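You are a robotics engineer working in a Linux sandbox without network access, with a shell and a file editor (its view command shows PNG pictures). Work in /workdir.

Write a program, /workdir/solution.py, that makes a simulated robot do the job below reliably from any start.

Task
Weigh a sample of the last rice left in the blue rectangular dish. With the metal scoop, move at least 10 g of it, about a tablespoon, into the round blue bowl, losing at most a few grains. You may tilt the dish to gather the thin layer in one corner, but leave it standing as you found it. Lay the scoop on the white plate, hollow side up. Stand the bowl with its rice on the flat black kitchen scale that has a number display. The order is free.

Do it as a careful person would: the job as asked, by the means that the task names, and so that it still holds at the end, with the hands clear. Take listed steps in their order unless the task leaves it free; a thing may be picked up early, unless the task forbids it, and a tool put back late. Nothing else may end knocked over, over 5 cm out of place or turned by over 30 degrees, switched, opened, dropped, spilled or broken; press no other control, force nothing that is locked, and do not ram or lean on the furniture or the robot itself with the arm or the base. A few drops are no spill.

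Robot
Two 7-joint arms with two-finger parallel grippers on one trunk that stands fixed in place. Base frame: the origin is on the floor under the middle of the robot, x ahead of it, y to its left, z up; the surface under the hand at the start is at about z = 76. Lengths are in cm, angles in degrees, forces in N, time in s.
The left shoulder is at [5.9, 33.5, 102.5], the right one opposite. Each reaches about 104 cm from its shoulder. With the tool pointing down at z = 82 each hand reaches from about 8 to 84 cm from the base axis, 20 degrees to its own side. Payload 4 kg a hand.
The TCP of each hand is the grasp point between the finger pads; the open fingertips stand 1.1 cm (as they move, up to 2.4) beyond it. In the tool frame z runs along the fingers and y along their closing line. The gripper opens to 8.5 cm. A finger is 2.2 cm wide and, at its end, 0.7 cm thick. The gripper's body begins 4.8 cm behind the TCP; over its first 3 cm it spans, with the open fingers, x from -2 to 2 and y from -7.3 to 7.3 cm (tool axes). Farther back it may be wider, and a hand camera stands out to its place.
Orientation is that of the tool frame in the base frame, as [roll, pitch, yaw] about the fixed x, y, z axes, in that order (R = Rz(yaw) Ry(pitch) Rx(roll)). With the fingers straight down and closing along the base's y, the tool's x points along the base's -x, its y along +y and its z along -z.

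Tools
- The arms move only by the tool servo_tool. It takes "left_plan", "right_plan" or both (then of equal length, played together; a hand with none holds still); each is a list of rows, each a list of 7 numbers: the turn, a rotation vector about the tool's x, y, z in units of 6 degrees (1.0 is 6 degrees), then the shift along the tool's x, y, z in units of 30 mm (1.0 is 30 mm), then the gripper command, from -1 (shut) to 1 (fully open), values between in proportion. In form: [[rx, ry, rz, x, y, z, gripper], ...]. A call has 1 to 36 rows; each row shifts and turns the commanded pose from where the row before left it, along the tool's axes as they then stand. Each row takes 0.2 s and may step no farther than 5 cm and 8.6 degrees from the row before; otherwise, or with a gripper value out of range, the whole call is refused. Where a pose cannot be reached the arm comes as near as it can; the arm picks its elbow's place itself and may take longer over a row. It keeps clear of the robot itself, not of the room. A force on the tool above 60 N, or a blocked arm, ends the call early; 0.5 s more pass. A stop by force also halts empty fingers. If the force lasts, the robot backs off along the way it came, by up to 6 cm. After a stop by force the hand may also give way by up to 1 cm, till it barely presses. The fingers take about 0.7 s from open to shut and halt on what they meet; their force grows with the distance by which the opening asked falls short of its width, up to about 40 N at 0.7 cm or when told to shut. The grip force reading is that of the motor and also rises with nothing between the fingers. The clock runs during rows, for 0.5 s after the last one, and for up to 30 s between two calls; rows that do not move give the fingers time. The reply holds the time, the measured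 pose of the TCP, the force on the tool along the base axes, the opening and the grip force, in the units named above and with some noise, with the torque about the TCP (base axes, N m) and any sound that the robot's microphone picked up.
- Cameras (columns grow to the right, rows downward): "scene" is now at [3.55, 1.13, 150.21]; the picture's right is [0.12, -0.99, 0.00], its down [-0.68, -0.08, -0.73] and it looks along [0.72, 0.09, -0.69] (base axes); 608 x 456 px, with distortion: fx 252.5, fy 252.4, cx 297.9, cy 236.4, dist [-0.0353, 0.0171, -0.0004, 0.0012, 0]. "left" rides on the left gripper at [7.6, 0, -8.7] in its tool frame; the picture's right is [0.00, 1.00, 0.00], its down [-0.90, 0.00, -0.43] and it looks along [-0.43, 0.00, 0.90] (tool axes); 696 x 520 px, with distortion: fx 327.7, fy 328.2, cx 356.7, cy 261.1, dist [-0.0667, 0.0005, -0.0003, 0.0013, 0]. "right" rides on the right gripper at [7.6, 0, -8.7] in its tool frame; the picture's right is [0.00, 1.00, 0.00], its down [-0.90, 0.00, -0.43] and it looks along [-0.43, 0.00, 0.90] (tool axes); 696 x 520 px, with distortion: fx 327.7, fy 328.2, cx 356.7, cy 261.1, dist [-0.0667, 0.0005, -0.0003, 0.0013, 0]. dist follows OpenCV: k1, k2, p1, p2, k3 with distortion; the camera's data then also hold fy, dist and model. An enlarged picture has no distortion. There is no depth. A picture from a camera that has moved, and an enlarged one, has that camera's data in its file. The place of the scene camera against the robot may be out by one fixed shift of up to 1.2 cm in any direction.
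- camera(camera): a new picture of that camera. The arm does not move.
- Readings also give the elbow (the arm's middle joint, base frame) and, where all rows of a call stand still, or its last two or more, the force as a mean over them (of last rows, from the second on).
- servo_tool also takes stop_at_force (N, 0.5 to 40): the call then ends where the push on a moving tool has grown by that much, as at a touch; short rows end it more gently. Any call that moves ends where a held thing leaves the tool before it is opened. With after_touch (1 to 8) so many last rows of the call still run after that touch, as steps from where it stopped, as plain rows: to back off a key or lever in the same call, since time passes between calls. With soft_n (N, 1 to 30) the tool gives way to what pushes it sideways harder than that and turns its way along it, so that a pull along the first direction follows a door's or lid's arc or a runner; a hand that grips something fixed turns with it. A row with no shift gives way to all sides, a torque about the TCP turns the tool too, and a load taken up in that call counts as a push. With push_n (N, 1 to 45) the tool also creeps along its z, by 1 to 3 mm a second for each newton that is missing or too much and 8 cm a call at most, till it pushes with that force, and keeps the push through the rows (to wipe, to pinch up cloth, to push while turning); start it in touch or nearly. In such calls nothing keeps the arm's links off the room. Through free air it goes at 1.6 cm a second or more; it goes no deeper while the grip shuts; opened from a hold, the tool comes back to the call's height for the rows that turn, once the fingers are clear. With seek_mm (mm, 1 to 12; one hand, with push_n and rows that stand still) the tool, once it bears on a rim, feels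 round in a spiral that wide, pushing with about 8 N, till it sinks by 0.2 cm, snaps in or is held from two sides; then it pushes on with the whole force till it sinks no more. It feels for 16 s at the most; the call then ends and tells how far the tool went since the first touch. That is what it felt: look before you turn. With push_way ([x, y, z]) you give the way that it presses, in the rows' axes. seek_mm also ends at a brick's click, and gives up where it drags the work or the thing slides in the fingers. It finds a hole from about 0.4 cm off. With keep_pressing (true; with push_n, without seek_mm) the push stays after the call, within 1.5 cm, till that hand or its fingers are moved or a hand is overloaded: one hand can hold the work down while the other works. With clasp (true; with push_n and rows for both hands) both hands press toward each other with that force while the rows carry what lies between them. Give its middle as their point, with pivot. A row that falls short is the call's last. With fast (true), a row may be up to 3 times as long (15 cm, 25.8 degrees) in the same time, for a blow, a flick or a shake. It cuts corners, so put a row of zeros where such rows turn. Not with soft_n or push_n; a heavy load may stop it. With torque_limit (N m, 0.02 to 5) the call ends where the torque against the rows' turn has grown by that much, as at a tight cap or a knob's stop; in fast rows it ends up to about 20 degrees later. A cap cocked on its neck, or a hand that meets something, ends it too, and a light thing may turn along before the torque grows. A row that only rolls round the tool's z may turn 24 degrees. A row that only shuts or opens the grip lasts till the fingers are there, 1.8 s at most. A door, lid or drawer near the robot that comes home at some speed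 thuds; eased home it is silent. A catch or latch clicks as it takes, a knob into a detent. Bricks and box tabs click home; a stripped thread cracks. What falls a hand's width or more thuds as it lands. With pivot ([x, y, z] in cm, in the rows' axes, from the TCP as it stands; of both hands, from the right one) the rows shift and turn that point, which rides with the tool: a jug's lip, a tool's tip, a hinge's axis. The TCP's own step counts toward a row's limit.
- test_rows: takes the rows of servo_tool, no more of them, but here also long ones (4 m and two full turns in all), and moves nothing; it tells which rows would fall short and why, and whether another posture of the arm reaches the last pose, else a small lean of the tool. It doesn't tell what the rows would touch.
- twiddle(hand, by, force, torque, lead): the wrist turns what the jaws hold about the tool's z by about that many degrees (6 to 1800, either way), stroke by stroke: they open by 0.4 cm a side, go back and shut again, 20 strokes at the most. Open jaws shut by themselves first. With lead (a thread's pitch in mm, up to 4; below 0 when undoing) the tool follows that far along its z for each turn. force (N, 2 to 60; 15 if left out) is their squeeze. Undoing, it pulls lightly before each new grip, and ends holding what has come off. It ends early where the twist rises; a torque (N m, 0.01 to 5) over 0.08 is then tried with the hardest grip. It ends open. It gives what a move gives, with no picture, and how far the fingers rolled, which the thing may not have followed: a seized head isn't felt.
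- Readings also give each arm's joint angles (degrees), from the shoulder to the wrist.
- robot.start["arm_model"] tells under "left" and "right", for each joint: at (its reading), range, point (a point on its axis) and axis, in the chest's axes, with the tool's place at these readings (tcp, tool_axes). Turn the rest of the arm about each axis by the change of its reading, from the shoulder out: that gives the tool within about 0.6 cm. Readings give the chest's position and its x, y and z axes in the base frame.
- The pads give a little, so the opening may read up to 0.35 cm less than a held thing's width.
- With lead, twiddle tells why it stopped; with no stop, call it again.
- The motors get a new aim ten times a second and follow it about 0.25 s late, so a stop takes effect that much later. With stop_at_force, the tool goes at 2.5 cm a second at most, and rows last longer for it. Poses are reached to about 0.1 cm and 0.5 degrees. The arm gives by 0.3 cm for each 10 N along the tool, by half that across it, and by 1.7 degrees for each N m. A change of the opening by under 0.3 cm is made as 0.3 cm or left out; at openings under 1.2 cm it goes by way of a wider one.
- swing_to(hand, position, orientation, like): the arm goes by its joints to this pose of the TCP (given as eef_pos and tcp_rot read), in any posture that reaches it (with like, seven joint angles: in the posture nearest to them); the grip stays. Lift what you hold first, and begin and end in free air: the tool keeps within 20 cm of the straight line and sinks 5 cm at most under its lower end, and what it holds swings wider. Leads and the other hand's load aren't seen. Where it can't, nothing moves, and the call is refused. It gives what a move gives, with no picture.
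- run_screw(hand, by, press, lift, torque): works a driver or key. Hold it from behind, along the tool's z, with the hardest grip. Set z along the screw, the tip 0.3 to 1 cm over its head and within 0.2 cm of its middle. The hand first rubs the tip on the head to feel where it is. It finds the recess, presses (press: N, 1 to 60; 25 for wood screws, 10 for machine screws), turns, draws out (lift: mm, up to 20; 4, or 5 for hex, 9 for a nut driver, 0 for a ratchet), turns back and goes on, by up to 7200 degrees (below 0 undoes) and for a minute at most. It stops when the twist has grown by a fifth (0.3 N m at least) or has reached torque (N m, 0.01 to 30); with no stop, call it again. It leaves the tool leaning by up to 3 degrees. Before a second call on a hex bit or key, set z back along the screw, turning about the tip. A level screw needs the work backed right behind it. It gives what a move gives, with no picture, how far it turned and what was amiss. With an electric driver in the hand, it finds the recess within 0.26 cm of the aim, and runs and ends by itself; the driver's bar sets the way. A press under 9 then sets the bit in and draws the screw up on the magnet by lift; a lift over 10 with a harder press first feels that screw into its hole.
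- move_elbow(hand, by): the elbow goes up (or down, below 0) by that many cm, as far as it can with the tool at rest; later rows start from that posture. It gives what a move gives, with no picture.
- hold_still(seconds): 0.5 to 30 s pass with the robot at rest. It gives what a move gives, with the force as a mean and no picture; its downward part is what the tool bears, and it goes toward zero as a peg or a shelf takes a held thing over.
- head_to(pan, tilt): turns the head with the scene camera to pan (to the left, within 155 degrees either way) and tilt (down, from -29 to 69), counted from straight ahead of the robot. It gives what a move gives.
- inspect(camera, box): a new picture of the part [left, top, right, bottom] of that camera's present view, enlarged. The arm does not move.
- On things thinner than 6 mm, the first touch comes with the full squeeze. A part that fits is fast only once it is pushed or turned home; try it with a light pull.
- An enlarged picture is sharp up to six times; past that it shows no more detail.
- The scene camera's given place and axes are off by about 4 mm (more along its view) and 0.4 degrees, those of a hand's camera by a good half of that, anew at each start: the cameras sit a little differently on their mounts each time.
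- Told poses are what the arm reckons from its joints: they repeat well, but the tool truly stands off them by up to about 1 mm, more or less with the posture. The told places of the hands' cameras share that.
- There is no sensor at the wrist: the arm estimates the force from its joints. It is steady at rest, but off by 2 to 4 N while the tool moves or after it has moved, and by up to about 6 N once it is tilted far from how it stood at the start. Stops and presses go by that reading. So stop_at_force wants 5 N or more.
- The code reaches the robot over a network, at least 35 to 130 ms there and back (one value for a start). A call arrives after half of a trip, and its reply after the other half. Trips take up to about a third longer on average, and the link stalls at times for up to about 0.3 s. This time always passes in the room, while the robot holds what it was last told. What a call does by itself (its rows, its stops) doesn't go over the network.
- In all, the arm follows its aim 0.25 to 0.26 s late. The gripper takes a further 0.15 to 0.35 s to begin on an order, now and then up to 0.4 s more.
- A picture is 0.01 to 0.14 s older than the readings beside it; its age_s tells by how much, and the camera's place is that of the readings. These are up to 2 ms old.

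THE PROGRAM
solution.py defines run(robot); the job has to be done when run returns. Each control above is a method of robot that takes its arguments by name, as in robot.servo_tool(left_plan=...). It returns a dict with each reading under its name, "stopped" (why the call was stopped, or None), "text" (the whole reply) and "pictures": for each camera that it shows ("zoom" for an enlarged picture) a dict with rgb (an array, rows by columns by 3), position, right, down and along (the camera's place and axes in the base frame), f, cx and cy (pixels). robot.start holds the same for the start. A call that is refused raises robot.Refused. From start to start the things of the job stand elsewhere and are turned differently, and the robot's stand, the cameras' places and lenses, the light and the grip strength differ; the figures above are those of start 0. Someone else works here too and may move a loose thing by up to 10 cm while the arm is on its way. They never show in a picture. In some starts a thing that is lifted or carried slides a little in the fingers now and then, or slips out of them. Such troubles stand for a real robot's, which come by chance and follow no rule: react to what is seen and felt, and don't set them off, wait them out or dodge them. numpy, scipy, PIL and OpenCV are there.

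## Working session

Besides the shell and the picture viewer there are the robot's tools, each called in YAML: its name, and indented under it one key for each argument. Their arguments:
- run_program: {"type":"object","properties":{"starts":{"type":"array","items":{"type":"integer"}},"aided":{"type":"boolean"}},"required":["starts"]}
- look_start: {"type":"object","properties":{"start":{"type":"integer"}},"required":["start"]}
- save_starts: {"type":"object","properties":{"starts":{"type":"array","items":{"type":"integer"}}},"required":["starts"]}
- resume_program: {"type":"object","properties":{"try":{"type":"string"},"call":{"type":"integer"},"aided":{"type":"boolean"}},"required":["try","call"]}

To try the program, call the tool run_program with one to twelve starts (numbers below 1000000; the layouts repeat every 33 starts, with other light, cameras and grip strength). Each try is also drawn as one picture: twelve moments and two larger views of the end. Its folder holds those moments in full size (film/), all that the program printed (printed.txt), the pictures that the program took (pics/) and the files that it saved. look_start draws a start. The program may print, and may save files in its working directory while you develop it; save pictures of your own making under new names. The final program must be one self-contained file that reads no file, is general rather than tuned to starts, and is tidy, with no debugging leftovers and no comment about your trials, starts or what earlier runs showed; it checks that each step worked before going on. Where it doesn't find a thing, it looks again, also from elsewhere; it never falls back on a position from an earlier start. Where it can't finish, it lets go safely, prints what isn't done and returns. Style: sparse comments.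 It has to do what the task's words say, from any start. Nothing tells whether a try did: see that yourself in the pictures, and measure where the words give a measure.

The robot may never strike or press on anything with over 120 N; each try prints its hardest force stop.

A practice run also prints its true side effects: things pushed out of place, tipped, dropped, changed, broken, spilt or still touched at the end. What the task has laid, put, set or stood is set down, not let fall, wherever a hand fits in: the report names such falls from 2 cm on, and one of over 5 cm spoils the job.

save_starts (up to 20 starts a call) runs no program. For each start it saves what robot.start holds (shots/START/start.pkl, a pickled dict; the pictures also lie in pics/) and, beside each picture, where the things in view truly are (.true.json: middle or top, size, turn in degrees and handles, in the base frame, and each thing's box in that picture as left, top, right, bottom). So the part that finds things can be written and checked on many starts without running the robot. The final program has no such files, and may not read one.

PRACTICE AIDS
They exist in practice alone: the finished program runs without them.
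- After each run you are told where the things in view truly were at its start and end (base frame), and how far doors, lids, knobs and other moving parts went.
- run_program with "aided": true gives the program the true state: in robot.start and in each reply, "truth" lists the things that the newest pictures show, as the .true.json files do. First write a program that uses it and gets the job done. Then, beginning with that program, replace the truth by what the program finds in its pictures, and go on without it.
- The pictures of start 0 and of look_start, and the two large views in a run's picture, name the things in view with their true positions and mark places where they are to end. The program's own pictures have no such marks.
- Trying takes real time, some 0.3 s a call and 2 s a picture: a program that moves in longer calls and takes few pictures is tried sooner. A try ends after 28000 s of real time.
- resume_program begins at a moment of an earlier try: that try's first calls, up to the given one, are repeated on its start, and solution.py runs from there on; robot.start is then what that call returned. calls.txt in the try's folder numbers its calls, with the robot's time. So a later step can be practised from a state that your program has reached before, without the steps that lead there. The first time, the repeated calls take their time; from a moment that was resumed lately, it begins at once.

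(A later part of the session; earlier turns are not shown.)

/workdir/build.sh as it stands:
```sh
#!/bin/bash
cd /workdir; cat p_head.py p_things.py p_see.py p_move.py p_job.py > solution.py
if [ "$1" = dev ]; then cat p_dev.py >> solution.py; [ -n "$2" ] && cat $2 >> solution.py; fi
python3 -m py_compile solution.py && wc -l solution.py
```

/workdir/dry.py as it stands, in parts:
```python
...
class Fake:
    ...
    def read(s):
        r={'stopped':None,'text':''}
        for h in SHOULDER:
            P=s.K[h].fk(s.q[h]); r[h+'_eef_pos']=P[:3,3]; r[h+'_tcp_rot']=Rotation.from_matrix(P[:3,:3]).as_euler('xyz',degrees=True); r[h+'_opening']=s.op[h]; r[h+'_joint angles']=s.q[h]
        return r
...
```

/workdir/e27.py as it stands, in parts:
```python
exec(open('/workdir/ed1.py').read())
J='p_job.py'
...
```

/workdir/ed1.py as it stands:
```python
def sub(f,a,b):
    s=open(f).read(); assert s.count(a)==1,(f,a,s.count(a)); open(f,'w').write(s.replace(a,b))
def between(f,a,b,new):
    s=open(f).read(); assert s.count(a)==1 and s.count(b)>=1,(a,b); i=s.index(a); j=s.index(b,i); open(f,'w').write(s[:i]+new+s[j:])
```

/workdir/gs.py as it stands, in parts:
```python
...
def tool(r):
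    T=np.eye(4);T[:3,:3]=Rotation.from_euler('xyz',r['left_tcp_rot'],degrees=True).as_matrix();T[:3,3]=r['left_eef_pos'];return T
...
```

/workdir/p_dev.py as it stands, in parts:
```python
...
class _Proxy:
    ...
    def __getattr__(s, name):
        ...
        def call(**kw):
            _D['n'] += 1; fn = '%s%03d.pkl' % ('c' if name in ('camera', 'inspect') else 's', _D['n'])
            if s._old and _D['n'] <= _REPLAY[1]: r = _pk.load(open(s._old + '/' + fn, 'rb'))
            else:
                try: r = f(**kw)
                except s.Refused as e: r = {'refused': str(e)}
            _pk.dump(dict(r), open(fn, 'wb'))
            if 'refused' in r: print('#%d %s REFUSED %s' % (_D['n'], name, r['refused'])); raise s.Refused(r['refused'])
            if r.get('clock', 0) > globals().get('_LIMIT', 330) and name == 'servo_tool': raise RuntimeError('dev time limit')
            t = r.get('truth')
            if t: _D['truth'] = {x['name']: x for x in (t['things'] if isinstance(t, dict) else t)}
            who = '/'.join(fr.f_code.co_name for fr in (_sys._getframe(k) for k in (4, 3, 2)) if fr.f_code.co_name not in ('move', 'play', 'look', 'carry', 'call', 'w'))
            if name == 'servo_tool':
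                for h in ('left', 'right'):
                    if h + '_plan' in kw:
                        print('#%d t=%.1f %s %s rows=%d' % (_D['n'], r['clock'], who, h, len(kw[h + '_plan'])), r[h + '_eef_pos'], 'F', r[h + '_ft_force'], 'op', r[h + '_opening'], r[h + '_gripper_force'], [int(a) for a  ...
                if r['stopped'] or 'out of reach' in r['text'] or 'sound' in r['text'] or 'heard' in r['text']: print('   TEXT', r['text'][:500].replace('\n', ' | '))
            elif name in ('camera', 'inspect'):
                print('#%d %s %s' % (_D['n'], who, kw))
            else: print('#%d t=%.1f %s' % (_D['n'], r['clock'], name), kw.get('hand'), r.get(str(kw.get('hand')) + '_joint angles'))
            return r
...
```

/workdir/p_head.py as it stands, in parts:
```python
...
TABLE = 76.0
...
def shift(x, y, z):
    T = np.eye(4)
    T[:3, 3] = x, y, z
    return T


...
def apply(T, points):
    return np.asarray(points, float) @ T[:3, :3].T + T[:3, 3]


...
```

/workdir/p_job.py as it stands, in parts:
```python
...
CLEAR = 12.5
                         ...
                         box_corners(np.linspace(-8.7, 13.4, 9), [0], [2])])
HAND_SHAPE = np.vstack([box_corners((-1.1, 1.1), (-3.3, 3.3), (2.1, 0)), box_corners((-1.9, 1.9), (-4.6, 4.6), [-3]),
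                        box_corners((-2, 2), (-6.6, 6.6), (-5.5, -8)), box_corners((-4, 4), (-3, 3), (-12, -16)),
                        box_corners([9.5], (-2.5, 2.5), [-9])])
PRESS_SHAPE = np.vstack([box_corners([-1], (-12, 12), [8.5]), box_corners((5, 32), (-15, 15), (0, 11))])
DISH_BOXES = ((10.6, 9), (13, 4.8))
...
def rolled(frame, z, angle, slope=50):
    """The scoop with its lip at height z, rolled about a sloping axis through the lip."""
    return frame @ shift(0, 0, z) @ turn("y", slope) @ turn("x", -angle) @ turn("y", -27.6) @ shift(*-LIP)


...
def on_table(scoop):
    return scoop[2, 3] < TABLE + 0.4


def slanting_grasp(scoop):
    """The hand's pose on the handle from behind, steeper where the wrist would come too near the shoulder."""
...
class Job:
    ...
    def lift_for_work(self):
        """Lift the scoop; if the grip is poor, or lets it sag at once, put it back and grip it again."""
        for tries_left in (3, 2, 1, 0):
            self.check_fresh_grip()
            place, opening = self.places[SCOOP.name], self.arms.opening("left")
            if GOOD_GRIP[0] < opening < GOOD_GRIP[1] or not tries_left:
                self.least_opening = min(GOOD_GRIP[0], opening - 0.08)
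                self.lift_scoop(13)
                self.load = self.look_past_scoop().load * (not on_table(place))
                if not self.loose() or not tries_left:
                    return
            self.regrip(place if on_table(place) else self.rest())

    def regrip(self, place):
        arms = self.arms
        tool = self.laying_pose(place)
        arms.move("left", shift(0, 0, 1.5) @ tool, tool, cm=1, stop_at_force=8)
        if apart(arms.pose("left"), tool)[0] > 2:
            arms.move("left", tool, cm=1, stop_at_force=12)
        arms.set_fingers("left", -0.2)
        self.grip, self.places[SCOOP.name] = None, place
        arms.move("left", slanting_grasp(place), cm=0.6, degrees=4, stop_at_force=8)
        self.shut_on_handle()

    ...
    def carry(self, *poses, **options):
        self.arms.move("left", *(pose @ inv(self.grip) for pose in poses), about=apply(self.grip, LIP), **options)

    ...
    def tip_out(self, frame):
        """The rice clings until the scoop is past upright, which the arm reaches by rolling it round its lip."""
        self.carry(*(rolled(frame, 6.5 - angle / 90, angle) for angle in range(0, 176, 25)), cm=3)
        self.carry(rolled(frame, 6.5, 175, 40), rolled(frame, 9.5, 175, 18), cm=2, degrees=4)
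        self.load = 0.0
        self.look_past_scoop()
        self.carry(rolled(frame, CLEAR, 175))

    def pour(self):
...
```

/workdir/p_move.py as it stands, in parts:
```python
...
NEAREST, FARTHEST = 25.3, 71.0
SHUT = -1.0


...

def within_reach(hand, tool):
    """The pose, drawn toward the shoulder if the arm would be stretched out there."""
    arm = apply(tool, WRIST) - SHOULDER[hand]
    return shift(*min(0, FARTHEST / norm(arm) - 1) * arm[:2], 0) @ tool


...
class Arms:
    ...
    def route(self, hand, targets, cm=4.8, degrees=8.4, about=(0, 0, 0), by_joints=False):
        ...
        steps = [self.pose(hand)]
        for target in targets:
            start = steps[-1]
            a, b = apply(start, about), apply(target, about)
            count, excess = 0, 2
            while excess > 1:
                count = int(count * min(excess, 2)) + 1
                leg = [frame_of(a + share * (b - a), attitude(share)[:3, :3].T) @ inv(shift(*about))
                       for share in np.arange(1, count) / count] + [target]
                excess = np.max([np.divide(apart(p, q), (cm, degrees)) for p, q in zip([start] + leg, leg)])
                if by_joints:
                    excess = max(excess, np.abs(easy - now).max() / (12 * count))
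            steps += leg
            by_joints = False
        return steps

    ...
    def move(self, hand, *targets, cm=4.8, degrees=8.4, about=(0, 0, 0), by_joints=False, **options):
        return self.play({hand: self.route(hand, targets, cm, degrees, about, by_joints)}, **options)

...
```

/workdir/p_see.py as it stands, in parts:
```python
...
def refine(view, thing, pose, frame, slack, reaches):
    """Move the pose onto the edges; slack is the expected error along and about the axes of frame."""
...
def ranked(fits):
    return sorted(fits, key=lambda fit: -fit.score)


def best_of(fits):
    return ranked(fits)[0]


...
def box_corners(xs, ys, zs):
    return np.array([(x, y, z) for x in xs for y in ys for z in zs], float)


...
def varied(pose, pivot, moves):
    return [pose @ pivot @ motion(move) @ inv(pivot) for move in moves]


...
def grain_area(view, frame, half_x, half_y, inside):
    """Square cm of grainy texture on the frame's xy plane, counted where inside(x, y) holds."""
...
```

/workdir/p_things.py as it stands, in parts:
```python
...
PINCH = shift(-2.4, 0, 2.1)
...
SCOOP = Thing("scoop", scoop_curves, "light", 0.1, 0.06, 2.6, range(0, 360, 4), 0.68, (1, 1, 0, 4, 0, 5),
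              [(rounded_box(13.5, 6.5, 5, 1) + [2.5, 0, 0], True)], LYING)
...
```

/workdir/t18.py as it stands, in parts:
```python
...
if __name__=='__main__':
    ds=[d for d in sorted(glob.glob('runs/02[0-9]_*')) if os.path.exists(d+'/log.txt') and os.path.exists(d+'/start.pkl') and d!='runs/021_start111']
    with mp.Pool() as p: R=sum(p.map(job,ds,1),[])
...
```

View /workdir/v/a.png

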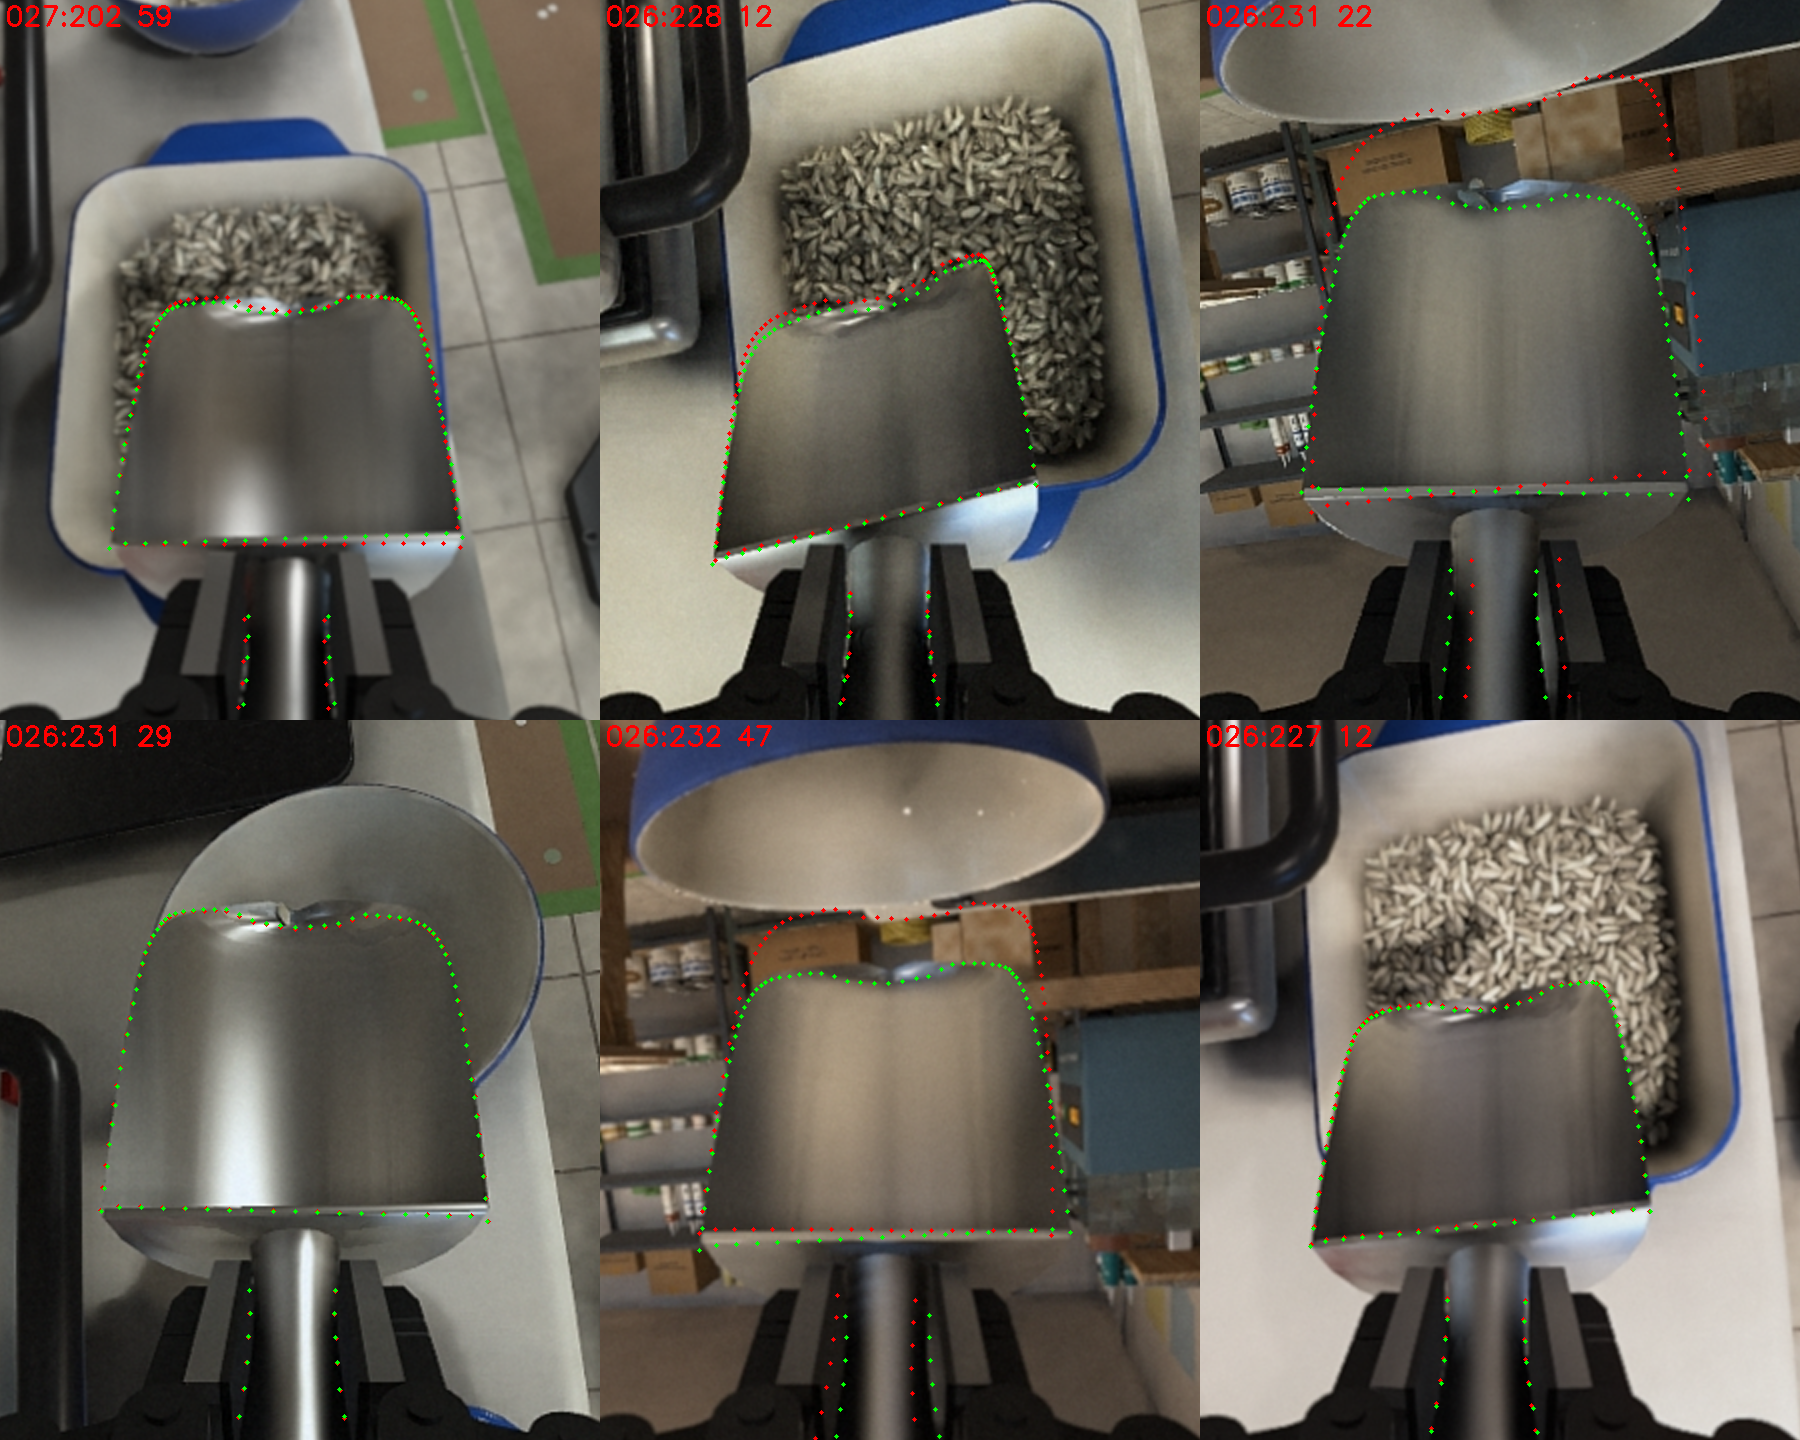

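```bash
cd /workdir && cat > var28.py <<'EOF'
def scoop_load(view, scoop):
    return grain_area(view, scoop @ shift(11.4, 0, 0.6), 3, 3.5, lambda x, y: (x < 1) & (np.abs(y) < 2.2))
def make(kg, kh):
  def f(view, expected, margin):
    empty = not (view.fresh and view.tool[2,3]>80.5) and scoop_load(view, view.ref.pose) < 1.5
    def settle(pose, moves, reaches):
        return [refine(view, SCOOP, start, start @ PINCH, [0.7, 0.15, 0.5, 6, 6, 1.5], reaches)
                for start in varied(pose, PINCH, moves)]
    def doubt(fit):
        d = norm((apply(inv(expected) @ fit.pose, (-5.2, 0, 2.35)) - (-5.2, 0, 2.35))[1:])
        return fit._replace(score=fit.score - (kg * max(0, scoop_load(view, fit.pose) - 1) if empty and kg else 0) - kh * max(0, d - 0.6))
    def sagged(x, z, twist, sag):
        return x - 0.025 * max(sag, 0), 0, z - 0.055 * max(sag, 0), twist, sag, 0
    likely = [sagged(x, 0, 0, sag) for x in (-0.8, 0, 0.8) for sag in range(-18, 31, 6)]
    unlikely = [sagged(x, z, twist, sag) for x, z in ((-1.5, 0), (1.5, 0), (0, -1), (0, 0)) for twist in (-35, 0, 35)
                for sag in range(-21, 36, 7)]
    nudges = [sign * np.array(move) for sign in (-1, 1) for move in
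              [(0.4, 0, 0, 0, 0, 0), (0, 0, 0.4, 0, 2, 0), (0, 0, 0, 7, 0, 0), (0, 0, 0, 0, 3, 0)]]
    same, = map(doubt, settle(expected, [np.zeros(6)], (5, 3, 2)))
    fits = [same._replace(score=same.score + margin * (same.score > 0.6))]
    for moves, good in ((likely, 0.95), (unlikely, 0.7)):
        if best_of(fits).score < good:
            for fit in ranked(map(doubt, settle(expected, moves, (14, 9, 6, 4, 3))))[:3]:
                for _ in range(2):
                    fit = best_of([fit, *map(doubt, settle(fit.pose, nudges, (7, 5, 3, 2)))])
                fits.append(fit)
    return best_of(fits)
  return f
VARIANTS={'now':fit_held_scoop,'grain':make(0.03,0),'both':make(0.03,0.06)}
EOF
sed -i "s/d!='runs\/021_start111'/d not in ('runs\/021_start111','runs\/026_start202')/" t18.py; nproc; timeout 570 python3 t18.py var28.py
```

```text
2
now 771 >0.4 91 >0.8 25 >2 5 unseen 0 time mean 0.38 max 1.74
    020:106#16:1.1(0.83/0.79) 020:109#22:1.2(0.91/0.76) 020:111#16:4.1(0.71/0.76) 020:111#18:1.2(0.62/0.62) 020:116#48:0.9(0.89/0.77) 021:107#59:5.4(0.78/0.74) 021:107#63:1.1(0.81/0.74) 021:107#74:1.5(0.71/0.91) 021:107#77:1.3(0.82/0.87) 021:122#39:1.0(0.89/0.84) 023:88#52:0.9(0.95/0.71) 024:206#22:0.8(0.95/0.78) 024:208#68:1.1(0.96/0.75) 024:208#74:0.9(0.99/0.76) 024:210#35:1.2(0.88/0.77) 025:216#56:1.5(0.82/0.79) 025:216#60:0.9(0.74/0.75) 025:217#22:0.8(0.94/0.79) 025:221#35:1.0(0.86/0.71) 025:222#23:1.0(0.97/0.74) 025:222#65:1.2(0.91/0.76) 026:228#12:2.7(0.68/0.74) 026:231#22:3.4(0.75/0.73) 026:232#47:1.7(0.82/0.76) 027:202#59:5.5(0.74/0.70)
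grain 771 >0.4 93 >0.8 27 >2 5 unseen 0 time mean 0.41 max 1.88
    020:106#16:1.1(0.83/0.79) 020:109#22:1.2(0.91/0.76) 020:111#16:4.1(0.69/0.76) 020:111#18:2.1(0.62/0.62) 020:116#48:0.9(0.89/0.77) 021:107#59:5.4(0.78/0.74) 021:107#74:1.3(0.72/0.91) 021:107#77:1.8(0.73/0.87) 021:107#81:1.8(0.71/0.85) 021:107#83:2.0(0.78/0.89) 021:107#87:1.9(0.86/0.82) 021:107#92:1.5(0.75/0.89) 021:122#39:1.0(0.89/0.84) 023:88#52:0.9(0.95/0.71) 024:202#12:0.9(0.69/0.77) 024:202#18:2.4(0.70/0.72) 024:202#21:2.4(0.67/0.77) 024:206#22:0.8(0.95/0.78) 024:208#68:1.1(0.96/0.75) 024:208#74:0.9(0.99/0.76) 024:210#35:1.2(0.88/0.77) 025:216#60:0.9(0.74/0.75) 025:217#22:0.8(0.94/0.79) 025:221#35:1.0(0.86/0.71) 025:222#23:1.0(0.97/0.74) 025:222#65:1.2(0.91/0.76) 026:228#12:1.4(0.68/0.74)
both 771 >0.4 86 >0.8 20 >2 3 unseen 0 time mean 0.41 max 1.65
    020:106#16:1.1(0.83/0.79) 020:109#22:1.2(0.91/0.76) 020:111#16:4.1(0.69/0.76) 020:111#18:2.6(0.64/0.62) 020:116#48:0.9(0.89/0.77) 021:107#59:5.5(0.77/0.74) 021:107#74:1.3(0.72/0.91) 021:107#77:1.8(0.73/0.87) 021:122#39:1.0(0.89/0.84) 023:88#52:0.9(0.95/0.71) 024:206#22:0.8(0.95/0.78) 024:208#68:1.1(0.96/0.75) 024:208#74:0.9(0.99/0.76) 024:210#35:1.2(0.88/0.77) 025:216#60:0.9(0.74/0.75) 025:217#22:0.8(0.94/0.79) 025:221#35:1.0(0.86/0.71) 025:222#23:1.0(0.97/0.74) 025:222#65:1.2(0.91/0.76) 026:228#12:1.4(0.65/0.74)
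```

```bash
cd /workdir && sed -i "s/^VARIANTS=.*/VARIANTS={'h06':make(0,0.06),'h15':make(0,0.15),'g015h12':make(0.015,0.12)}/" var28.py && timeout 575 python3 t18.py var28.py
```

```text
h06 771 >0.4 90 >0.8 24 >2 5 unseen 1 time mean 0.36 max 1.67
    020:106#16:1.1(0.83/0.79) 020:109#22:1.2(0.91/0.76) 020:111#16:4.1(0.71/0.76) 020:111#18:4.2(0.57/0.62) 020:116#48:0.9(0.89/0.77) 021:107#59:5.5(0.77/0.74) 021:107#63:1.0(0.82/0.74) 021:107#74:1.4(0.71/0.91) 021:107#77:1.3(0.82/0.87) 021:122#39:1.0(0.89/0.84) 023:88#52:0.9(0.95/0.71) 024:206#22:0.8(0.95/0.78) 024:208#68:1.1(0.96/0.75) 024:208#74:0.9(0.99/0.76) 024:210#35:1.2(0.88/0.77) 025:216#56:1.5(0.82/0.79) 025:216#60:0.9(0.74/0.75) 025:217#22:0.8(0.94/0.79) 025:221#35:1.0(0.86/0.71) 025:222#23:1.0(0.97/0.74) 025:222#65:1.2(0.91/0.76) 026:228#12:2.7(0.68/0.74) 026:231#22:3.4(0.75/0.73) 026:232#47:1.7(0.82/0.76)
h15 771 >0.4 92 >0.8 24 >2 5 unseen 1 time mean 0.36 max 1.60
    020:106#16:1.1(0.83/0.79) 020:109#22:1.2(0.91/0.76) 020:111#16:4.1(0.71/0.76) 020:111#18:4.2(0.56/0.62) 020:116#48:0.9(0.89/0.77) 021:107#59:5.5(0.78/0.74) 021:107#63:1.0(0.82/0.74) 021:107#74:1.4(0.71/0.91) 021:107#77:1.3(0.81/0.87) 021:122#39:1.0(0.89/0.84) 023:88#52:0.9(0.95/0.71) 024:206#22:0.8(0.95/0.78) 024:208#68:1.1(0.96/0.75) 024:208#74:0.9(0.99/0.76) 024:210#35:1.2(0.88/0.77) 025:216#56:1.5(0.82/0.79) 025:216#60:0.9(0.74/0.75) 025:217#22:0.8(0.94/0.79) 025:221#35:1.0(0.86/0.71) 025:222#23:1.0(0.97/0.74) 025:222#65:1.2(0.91/0.76) 026:228#12:2.7(0.68/0.74) 026:231#22:3.4(0.75/0.73) 026:232#47:1.7(0.82/0.76)
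g015h12 771 >0.4 88 >0.8 20 >2 3 unseen 1 time mean 0.40 max 2.00
    020:106#16:1.1(0.83/0.79) 020:109#22:1.2(0.91/0.76) 020:111#16:4.1(0.71/0.76) 020:111#18:4.2(0.56/0.62) 020:116#48:0.9(0.89/0.77) 021:107#59:5.5(0.78/0.74) 021:107#74:1.3(0.72/0.91) 021:122#39:1.0(0.89/0.84) 023:88#52:0.9(0.95/0.71) 024:206#22:0.8(0.95/0.78) 024:208#68:1.1(0.96/0.75) 024:208#74:0.9(0.99/0.76) 024:210#35:1.2(0.88/0.77) 025:216#60:0.9(0.74/0.75) 025:217#22:0.8(0.94/0.79) 025:221#35:1.0(0.86/0.71) 025:222#23:1.0(0.97/0.74) 025:222#65:1.2(0.91/0.76) 026:228#12:1.0(0.62/0.74) 026:232#47:1.7(0.77/0.76)
```

```bash
cd /workdir && cat > e28.py <<'EOF'
exec(open('/workdir/ed1.py').read())
J='p_job.py'; M='p_move.py'
hs='''HAND_SHAPE = np.vstack([box_corners((-1.1, 1.1), (-3.3, 3.3), (2.1, 0)), box_corners((-1.9, 1.9), (-4.6, 4.6), [-3]),
                        box_corners((-2, 2), (-6.6, 6.6), (-5.5, -8)), box_corners((-4, 4), (-3, 3), (-12, -16)),
                        box_corners([9.5], (-2.5, 2.5), [-9])])
'''
sub(J,hs,'')
sub(M,'''SHUT = -1.0
''','''SHUT = -1.0
'''+hs)
sub(M,'''def within_reach(''','''def lowest(tool):
    return apply(tool, HAND_SHAPE)[:, 2].min()


def within_reach(''')
sub(M,'''                       for share in np.arange(1, count) / count] + [target]
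''','''                       for share in np.arange(1, count) / count] + [target]
                if by_joints:
                    floor = min(lowest(start), lowest(target), TABLE + 14)
                    leg = [shift(0, 0, max(0, floor - lowest(pose))) @ pose for pose in leg]
''')
sub(J,'''        self.carry(rolled(frame, CLEAR, 175))
''','''        self.carry(*(rolled(frame, CLEAR, angle) for angle in range(175, -1, -25)))
''')
sub(J,'opening - 0.08','opening - 0.15')
sub(J,'''        arms.move("left", slanting_grasp(place), cm=0.6''','''        arms.move("left", slanting_grasp(place @ shift(0.4 * on_table(place), 0, 0)), cm=0.6''')
EOF
python3 e28.py && ./build.sh && bash dryall.sh 400 > dry28.txt; grep -c 'Setback\|Not done\|Error' dry28.txt; grep -o 'tip_out[^;]*' dry28.txt | sort | uniq -c | sort -rn | head -20; echo; grep -o 'tip_out[^;]*' dry27.txt | sort | uniq -c | sort -rn | head; sed -n 1,200p dry.py | head -120
```

```text
1383 solution.py
0
      1 tip_out scoop-bar 1.1
      1 tip_out j5 left 64.6
      1 tip_out j5 left 26.0
      1 tip_out bend 8.4

      1 tip_out scoop-bar 1.1
      1 tip_out j5 left 66.4
      1 tip_out j5 left 26.0
      1 tip_out bend 7.6
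import sys,pickle,numpy as np
import solution as S
from solution import *
from data import shots
from kin import Kin
np.set_printoptions(precision=1,suppress=True,linewidth=200)
def tp(th,T):
    k={'dish':'oven dish','bowl':'cereal bowl','plate':'side plate','scale':'kitchen scale','scoop':'flour scoop','sandwich press handle':'sandwich press plate'}[th.name]
    if k not in T:
        d=np.array(T['oven dish']['centre']); print('   (no truth for',k,')')
        return standing(*(d[:2]+{'scale':(6,-48),'plate':(2,47),'sandwich press handle':(7,-14)}[th.name]))
    t=T[k]; c=t['centre']
    if th is BAR: return standing(*t['handles'][0][:2])
    if th is SCOOP: return standing(c[0],c[1],t['yaw']+180)@shift(-2.25,-0.45,0)@LYING[0]
    return standing(c[0],c[1],0 if th in (BOWL,PLATE) else t['yaw']+(90 if th is SCALE else 0))
HAND=np.vstack([HAND_SHAPE,box_corners((6,9.5),(-2.5,2.5),(-8,-11)),box_corners((-4.5,4.5),(-4.5,4.5),(-22,-31,-35))])
class Fake:
    class Refused(Exception): pass
    def __init__(s,st,T):
        s.start=st; s.T=T; s.K={h:Kin(st,h) for h in SHOULDER}; s.q={h:np.array(st[h+'_joint angles'],float) for h in SHOULDER}
        s.cmd={h:s.K[h].fk(s.q[h]) for h in SHOULDER}; s.op={h:8.5 for h in SHOULDER}; s.t=0; s.notes={}; s.pl={th.name:tp(th,T) for th in (DISH,BOWL,PLATE,SCALE,SCOOP,BAR)}
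        s.start=dict(st,**s.read()); s.held={}
    def read(s):
        r={'stopped':None,'text':''}
        for h in SHOULDER:
            P=s.K[h].fk(s.q[h]); r[h+'_eef_pos']=P[:3,3]; r[h+'_tcp_rot']=Rotation.from_matrix(P[:3,:3]).as_euler('xyz',degrees=True); r[h+'_opening']=s.op[h]; r[h+'_joint angles']=s.q[h]
        return r
    def who(s):
        f=sys._getframe(2); n=[]
        while f: 
            if isinstance(f.f_locals.get('self'),Job) and f.f_code.co_name not in('carry','attempt','carry_bowl','<genexpr>'): n.append(f.f_code.co_name)
            f=f.f_back
        return '/'.join(n[:2][::-1])
    def note(s,k,v,lo):
        if v<lo: k=(s.who(),k); s.notes[k]=min(s.notes.get(k,99),round(v,1))
    def check(s,h,P):
        sets={'hand':apply(P,HAND)}
        o='left' if h=='right' else 'right'; s.note('hands',norm(sets['hand'][:,None]-apply(s.K[o].fk(s.q[o]),HAND)[None],axis=2).min(),14)
        if h in s.held and h=='left': sets['scoop']=apply(P@s.held[h],np.vstack([SCOOP_RIM,box_corners(np.linspace(0,13,8),[0],[0])]))
        for nm,p in sets.items():
            def box(c,half,top): return max(0,0) + np.min(np.maximum(np.max(np.abs(p[:,:2]-c[:2])-half,1),p[:,2]-top))
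            s.note(nm+'-table',p[:,2].min()-76,-0.3 )
            if 'slow cooker' in s.T: s.note(nm+'-cooker',box(np.array(s.T['slow cooker']['centre']),(14,17),99),1.5)
            b=s.pl[BAR.name][:3,3]; s.note(nm+'-bar',box(b+[2,0,0],(3.4,11.5),85.9),1.2); s.note(nm+'-press',box(b+[18,0,0],(14,15),88),1.2)
            if nm=='hand':
                e=apply(s.pl['dish'],np.vstack([c for c,_ in DISH_CURVES])); d=p[:,None]-e[None]; d[...,2]=np.maximum(d[...,2],0); s.note('hand-dish',norm(d,axis=2).min(),0.6)
                if h=='left': s.note(nm+'-bowl',np.min(np.maximum(norm(p[:,:2]-s.pl['bowl'][:2,3],axis=1)-7.5,p[:,2]-82.8)),1)
    def go(s,h,plan,real):
        q=s.q[h]; P=s.K[h].fk(q); worst=0
        for r in plan:
            if real: assert norm(r[:3])*6<8.6 and norm(r[3:6])*3<=5
            P0=P; P=P@motion([*np.array(r[3:6])*3,*np.array(r[:3])*6]); n=2 if real else 10
            for k in range(1,n+1):
                q,e=s.K[h].ln(P0@motion(np.array([*np.array(r[3:6])*3,*np.array(r[:3])*6])*k/n),q,8); worst=max(worst,e)
            if real:
                s.check(h,P); s.note('bend',abs(q[5]) if abs(q[4])>50 else 99,15); s.note('j5 left',175-abs(q[4]),75); s.note('j4 left',145-q[3],1); s.note('j7 left',175-abs(q[6]),3)
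        return q,worst
    def test_rows(s,**k):
        (n,p),=k.items(); assert len(p)<=36
        return {'text':'every row is in reach' if s.go(n[:-5],p,False)[1]<0.5 else 'no'}
    def swing_to(s,hand,position,orientation,like):
        s.q[hand]=np.array(like); s.t+=3
        return s.read()
    def servo_tool(s,**k):
        for h in SHOULDER:
            p=k.get(h+'_plan')
            if p:
                assert len(p)<=36
                s.q[h],e=s.go(h,p,True); s.note('reach',-e,-0.4); g=p[-1][6]; nm={'left':'scoop','right':'bowl'}[h]; P=s.K[h].fk(s.q[h])
                if g==-1 and h not in s.held: s.held[h]=inv(P)@s.pl[nm]
                if h in s.held: s.pl[nm]=P@s.held[h]
                if g!=-1: s.held.pop(h,None)
                s.op[h]=(2.05 if h=='left' else 1.15) if g==-1 else 4.25*(g+1)
                if V: print(s.who(),h,len(p),P[:3,3],s.q[h].round(),round(e,1))
        s.t+=0.2*max(len(p) for n,p in k.items() if n.endswith('plan'))+0.6
        return s.read()
class DV:
    def hide(s,*a): pass
def look(self,h):
    v=DV(); v.tool=self.pose(h); return v
def spot(self,view,th,anywhere=False):
    self.places[th.name]=self.robot.pl[th.name]; return True
Arms.look=look; Arms.enlarge=lambda *a:DV(); Job.spot=spot
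S.fit_held_scoop=S.fit_held_bowl=lambda v,e,*a:Fit(e,0.9,1)
def ga(v,f,hx,*a): return 45 if hx==7 else 9 if f[2,2]>0 else 0
S.grain_area=ga
V=len(sys.argv)>2
for n,st,T in shots(eval(sys.argv[1])):
    f=Fake(st,T)
    if MOVE:=__import__('os').environ.get('MOVE'):
        nm,dx,dy=MOVE.split(','); f.pl[nm]=shift(float(dx),float(dy),0)@f.pl[nm]
    print('==',n,'scoop',f.pl['scoop'][:2,3],round(yaw_of(f.pl['scoop'])),'dish',f.pl['dish'][:2,3],'bowl',f.pl['bowl'][:2,3],'plate',f.pl['plate'][:2,3],'bar',f.pl[BAR.name][:2,3],flush=True)
    run(f); print('   t=%.0f'%f.t,'; '.join('%s %s %s'%(*k,v) for k,v in f.notes.items()),flush=True)
```

```bash
cd /workdir && grep '^==' dry28.txt | cut -c1-120; sed -i "s/get('_LIMIT', 330)/get('_LIMIT', 450)/" p_dev.py; ./build.sh dev
```

```text
== 0 scoop [59.7 30.4] 15 dish [59.  7.] bowl [ 55.5 -20.1] plate [62.5 54.8] bar [66.1 -7. ]
== 1 scoop [67.2 31.3] -178 dish [59. 12.] bowl [ 53.8 -12.1] plate [60.5 54.4] bar [66.1 -2. ]
== 2 scoop [64.3 31.7] 111 dish [59.  7.] bowl [ 55.1 -21.6] plate [63.2 58.3] bar [66.1 -7. ]
== 3 scoop [57.8 21.6] 0 dish [59.  2.] bowl [ 60. -23.] plate [58.9 45.7] bar [ 66.1 -12. ]
== 4 scoop [67.8 16.6] 0 dish [67.1 -4.4] bowl [ 66.  -31.7] plate [74.1 37.8] bar [ 74.1 -18.4]
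== 5 scoop [65.6 30.7] -155 dish [59.  7.] bowl [ 61.8 -22.2] plate [60.2 56. ] bar [66.1 -7. ]
== 6 scoop [57.8 26.6] 0 dish [59.  7.] bowl [ 60.9 -23. ] plate [64.5 45.2] bar [66.1 -7. ]
== 7 scoop [57.8 21.6] 0 dish [59.  2.] bowl [ 53.1 -20.6] plate [58.9 53. ] bar [ 66.1 -12. ]
== 8 scoop [57.8 31.6] 0 dish [59. 12.] bowl [ 54.5 -13.9] plate [58.4 57. ] bar [66.1 -2. ]
== 9 scoop [53.4 28. ] 2 dish [59.  7.] bowl [ 55.8 -19.8] plate [62.  49.1] bar [66.1 -7. ]
== 10 scoop [57.8 26.6] 0 dish [59.3  4.7] bowl [ 53.6 -18.7] plate [55.4 46.8] bar [66.1 -7. ]
== 11 scoop [57.8 26.6] 0 dish [59.  7.] bowl [ 58.4 -18. ] plate [59.9 52.6] bar [66.1 -7. ]
== 12 scoop [57.8 31.6] 0 dish [59. 12.] bowl [ 54.7 -14.5] plate [57.1 51.8] bar [66.1 -2. ]
== 13 scoop [57.8 26.6] 0 dish [59.  7.] bowl [ 58.6 -19.6] plate [60.4 55.6] bar [66.1 -7. ]
== 14 scoop [57.8 26.6] 0 dish [59.  7.] bowl [ 57.9 -21.9] plate [57.2 52.7] bar [66.1 -7. ]
== 15 scoop [62.  41.6] 5 dish [59. 12.] bowl [ 60.5 -15.3] plate [59.5 66.4] bar [66.1 -2. ]
== 16 scoop [57.8 21.6] 0 dish [59.  2.] bowl [ 58. -24.] plate [58. 41.] bar [ 66.1 -12. ]
== 17 scoop [64.2 23.9] -5 dish [61.  -1.2] bowl [ 65.5 -26.5] plate [66.2 45.2] bar [ 68.  -15.2]
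== 18 scoop [64.3 33.4] 167 dish [59. 12.] bowl [ 55.7 -14.2] plate [58.1 54.9] bar [66.1 -2. ]
== 19 scoop [57.8 26.6] 0 dish [59.  7.] bowl [ 56.3 -20.6] plate [61.7 46.5] bar [66.1 -7. ]
== 20 scoop [59.1 28.4] 4 dish [59.  7.] bowl [ 57.7 -22.4] plate [63.  45.6] bar [66.1 -7. ]
== 21 scoop [57.8 26.6] 0 dish [59.  7.] bowl [ 54.3 -20.6] plate [57.7 57.9] bar [66.1 -7. ]
== 22 scoop [57.8 31.6] 0 dish [59. 12.] bowl [ 60.7 -12.9] plate [63.8 57.9] bar [66.1 -2. ]
== 23 scoop [57.8 21.6] 0 dish [59.  2.] bowl [ 53.9 -23.3] plate [65.1 53.3] bar [ 66.1 -12. ]
== 24 scoop [58.7 39.6] -159 dish [59. 12.] bowl [ 56.2 -12.9] plate [57.3 61.8] bar [66.1 -2. ]
== 25 scoop [57.8 31.6] 0 dish [59. 12.] bowl [ 58.  -17.4] plate [58.5 51.8] bar [66.1 -2. ]
== 26 scoop [57.8 31.6] 0 dish [59. 12.] bowl [ 58. -14.] plate [62.9 52.4] bar [66.1 -2. ]
== 27 scoop [62.8 21.6] 0 dish [64.  2.] bowl [ 65.1 -27.4] plate [65.8 44.8] bar [ 71. -12.]
== 28 scoop [57.8 21.6] 0 dish [59.  2.] bowl [ 53.6 -21.9] plate [61.1 51.3] bar [ 66.1 -12. ]
== 29 scoop [57.8 26.6] 0 dish [59.  7.] bowl [ 57.8 -22.9] plate [59.3 57.2] bar [66.1 -7. ]
== 30 scoop [63.5 26.3] -8 dish [64.  2.] bowl [ 62.9 -22.9] plate [70.3 46.1] bar [ 71.1 -12. ]
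== 31 scoop [62.2 38.2] -124 dish [59.  7.] bowl [ 53.6 -16.3] plate [57.8 59.8] bar [66. -7.]
== 32 scoop [61.2 23. ] -169 dish [59.  2.] bowl [ 62.  -19.7] plate [59.1 52.7] bar [ 66.1 -12. ]
1451 solution.py
```

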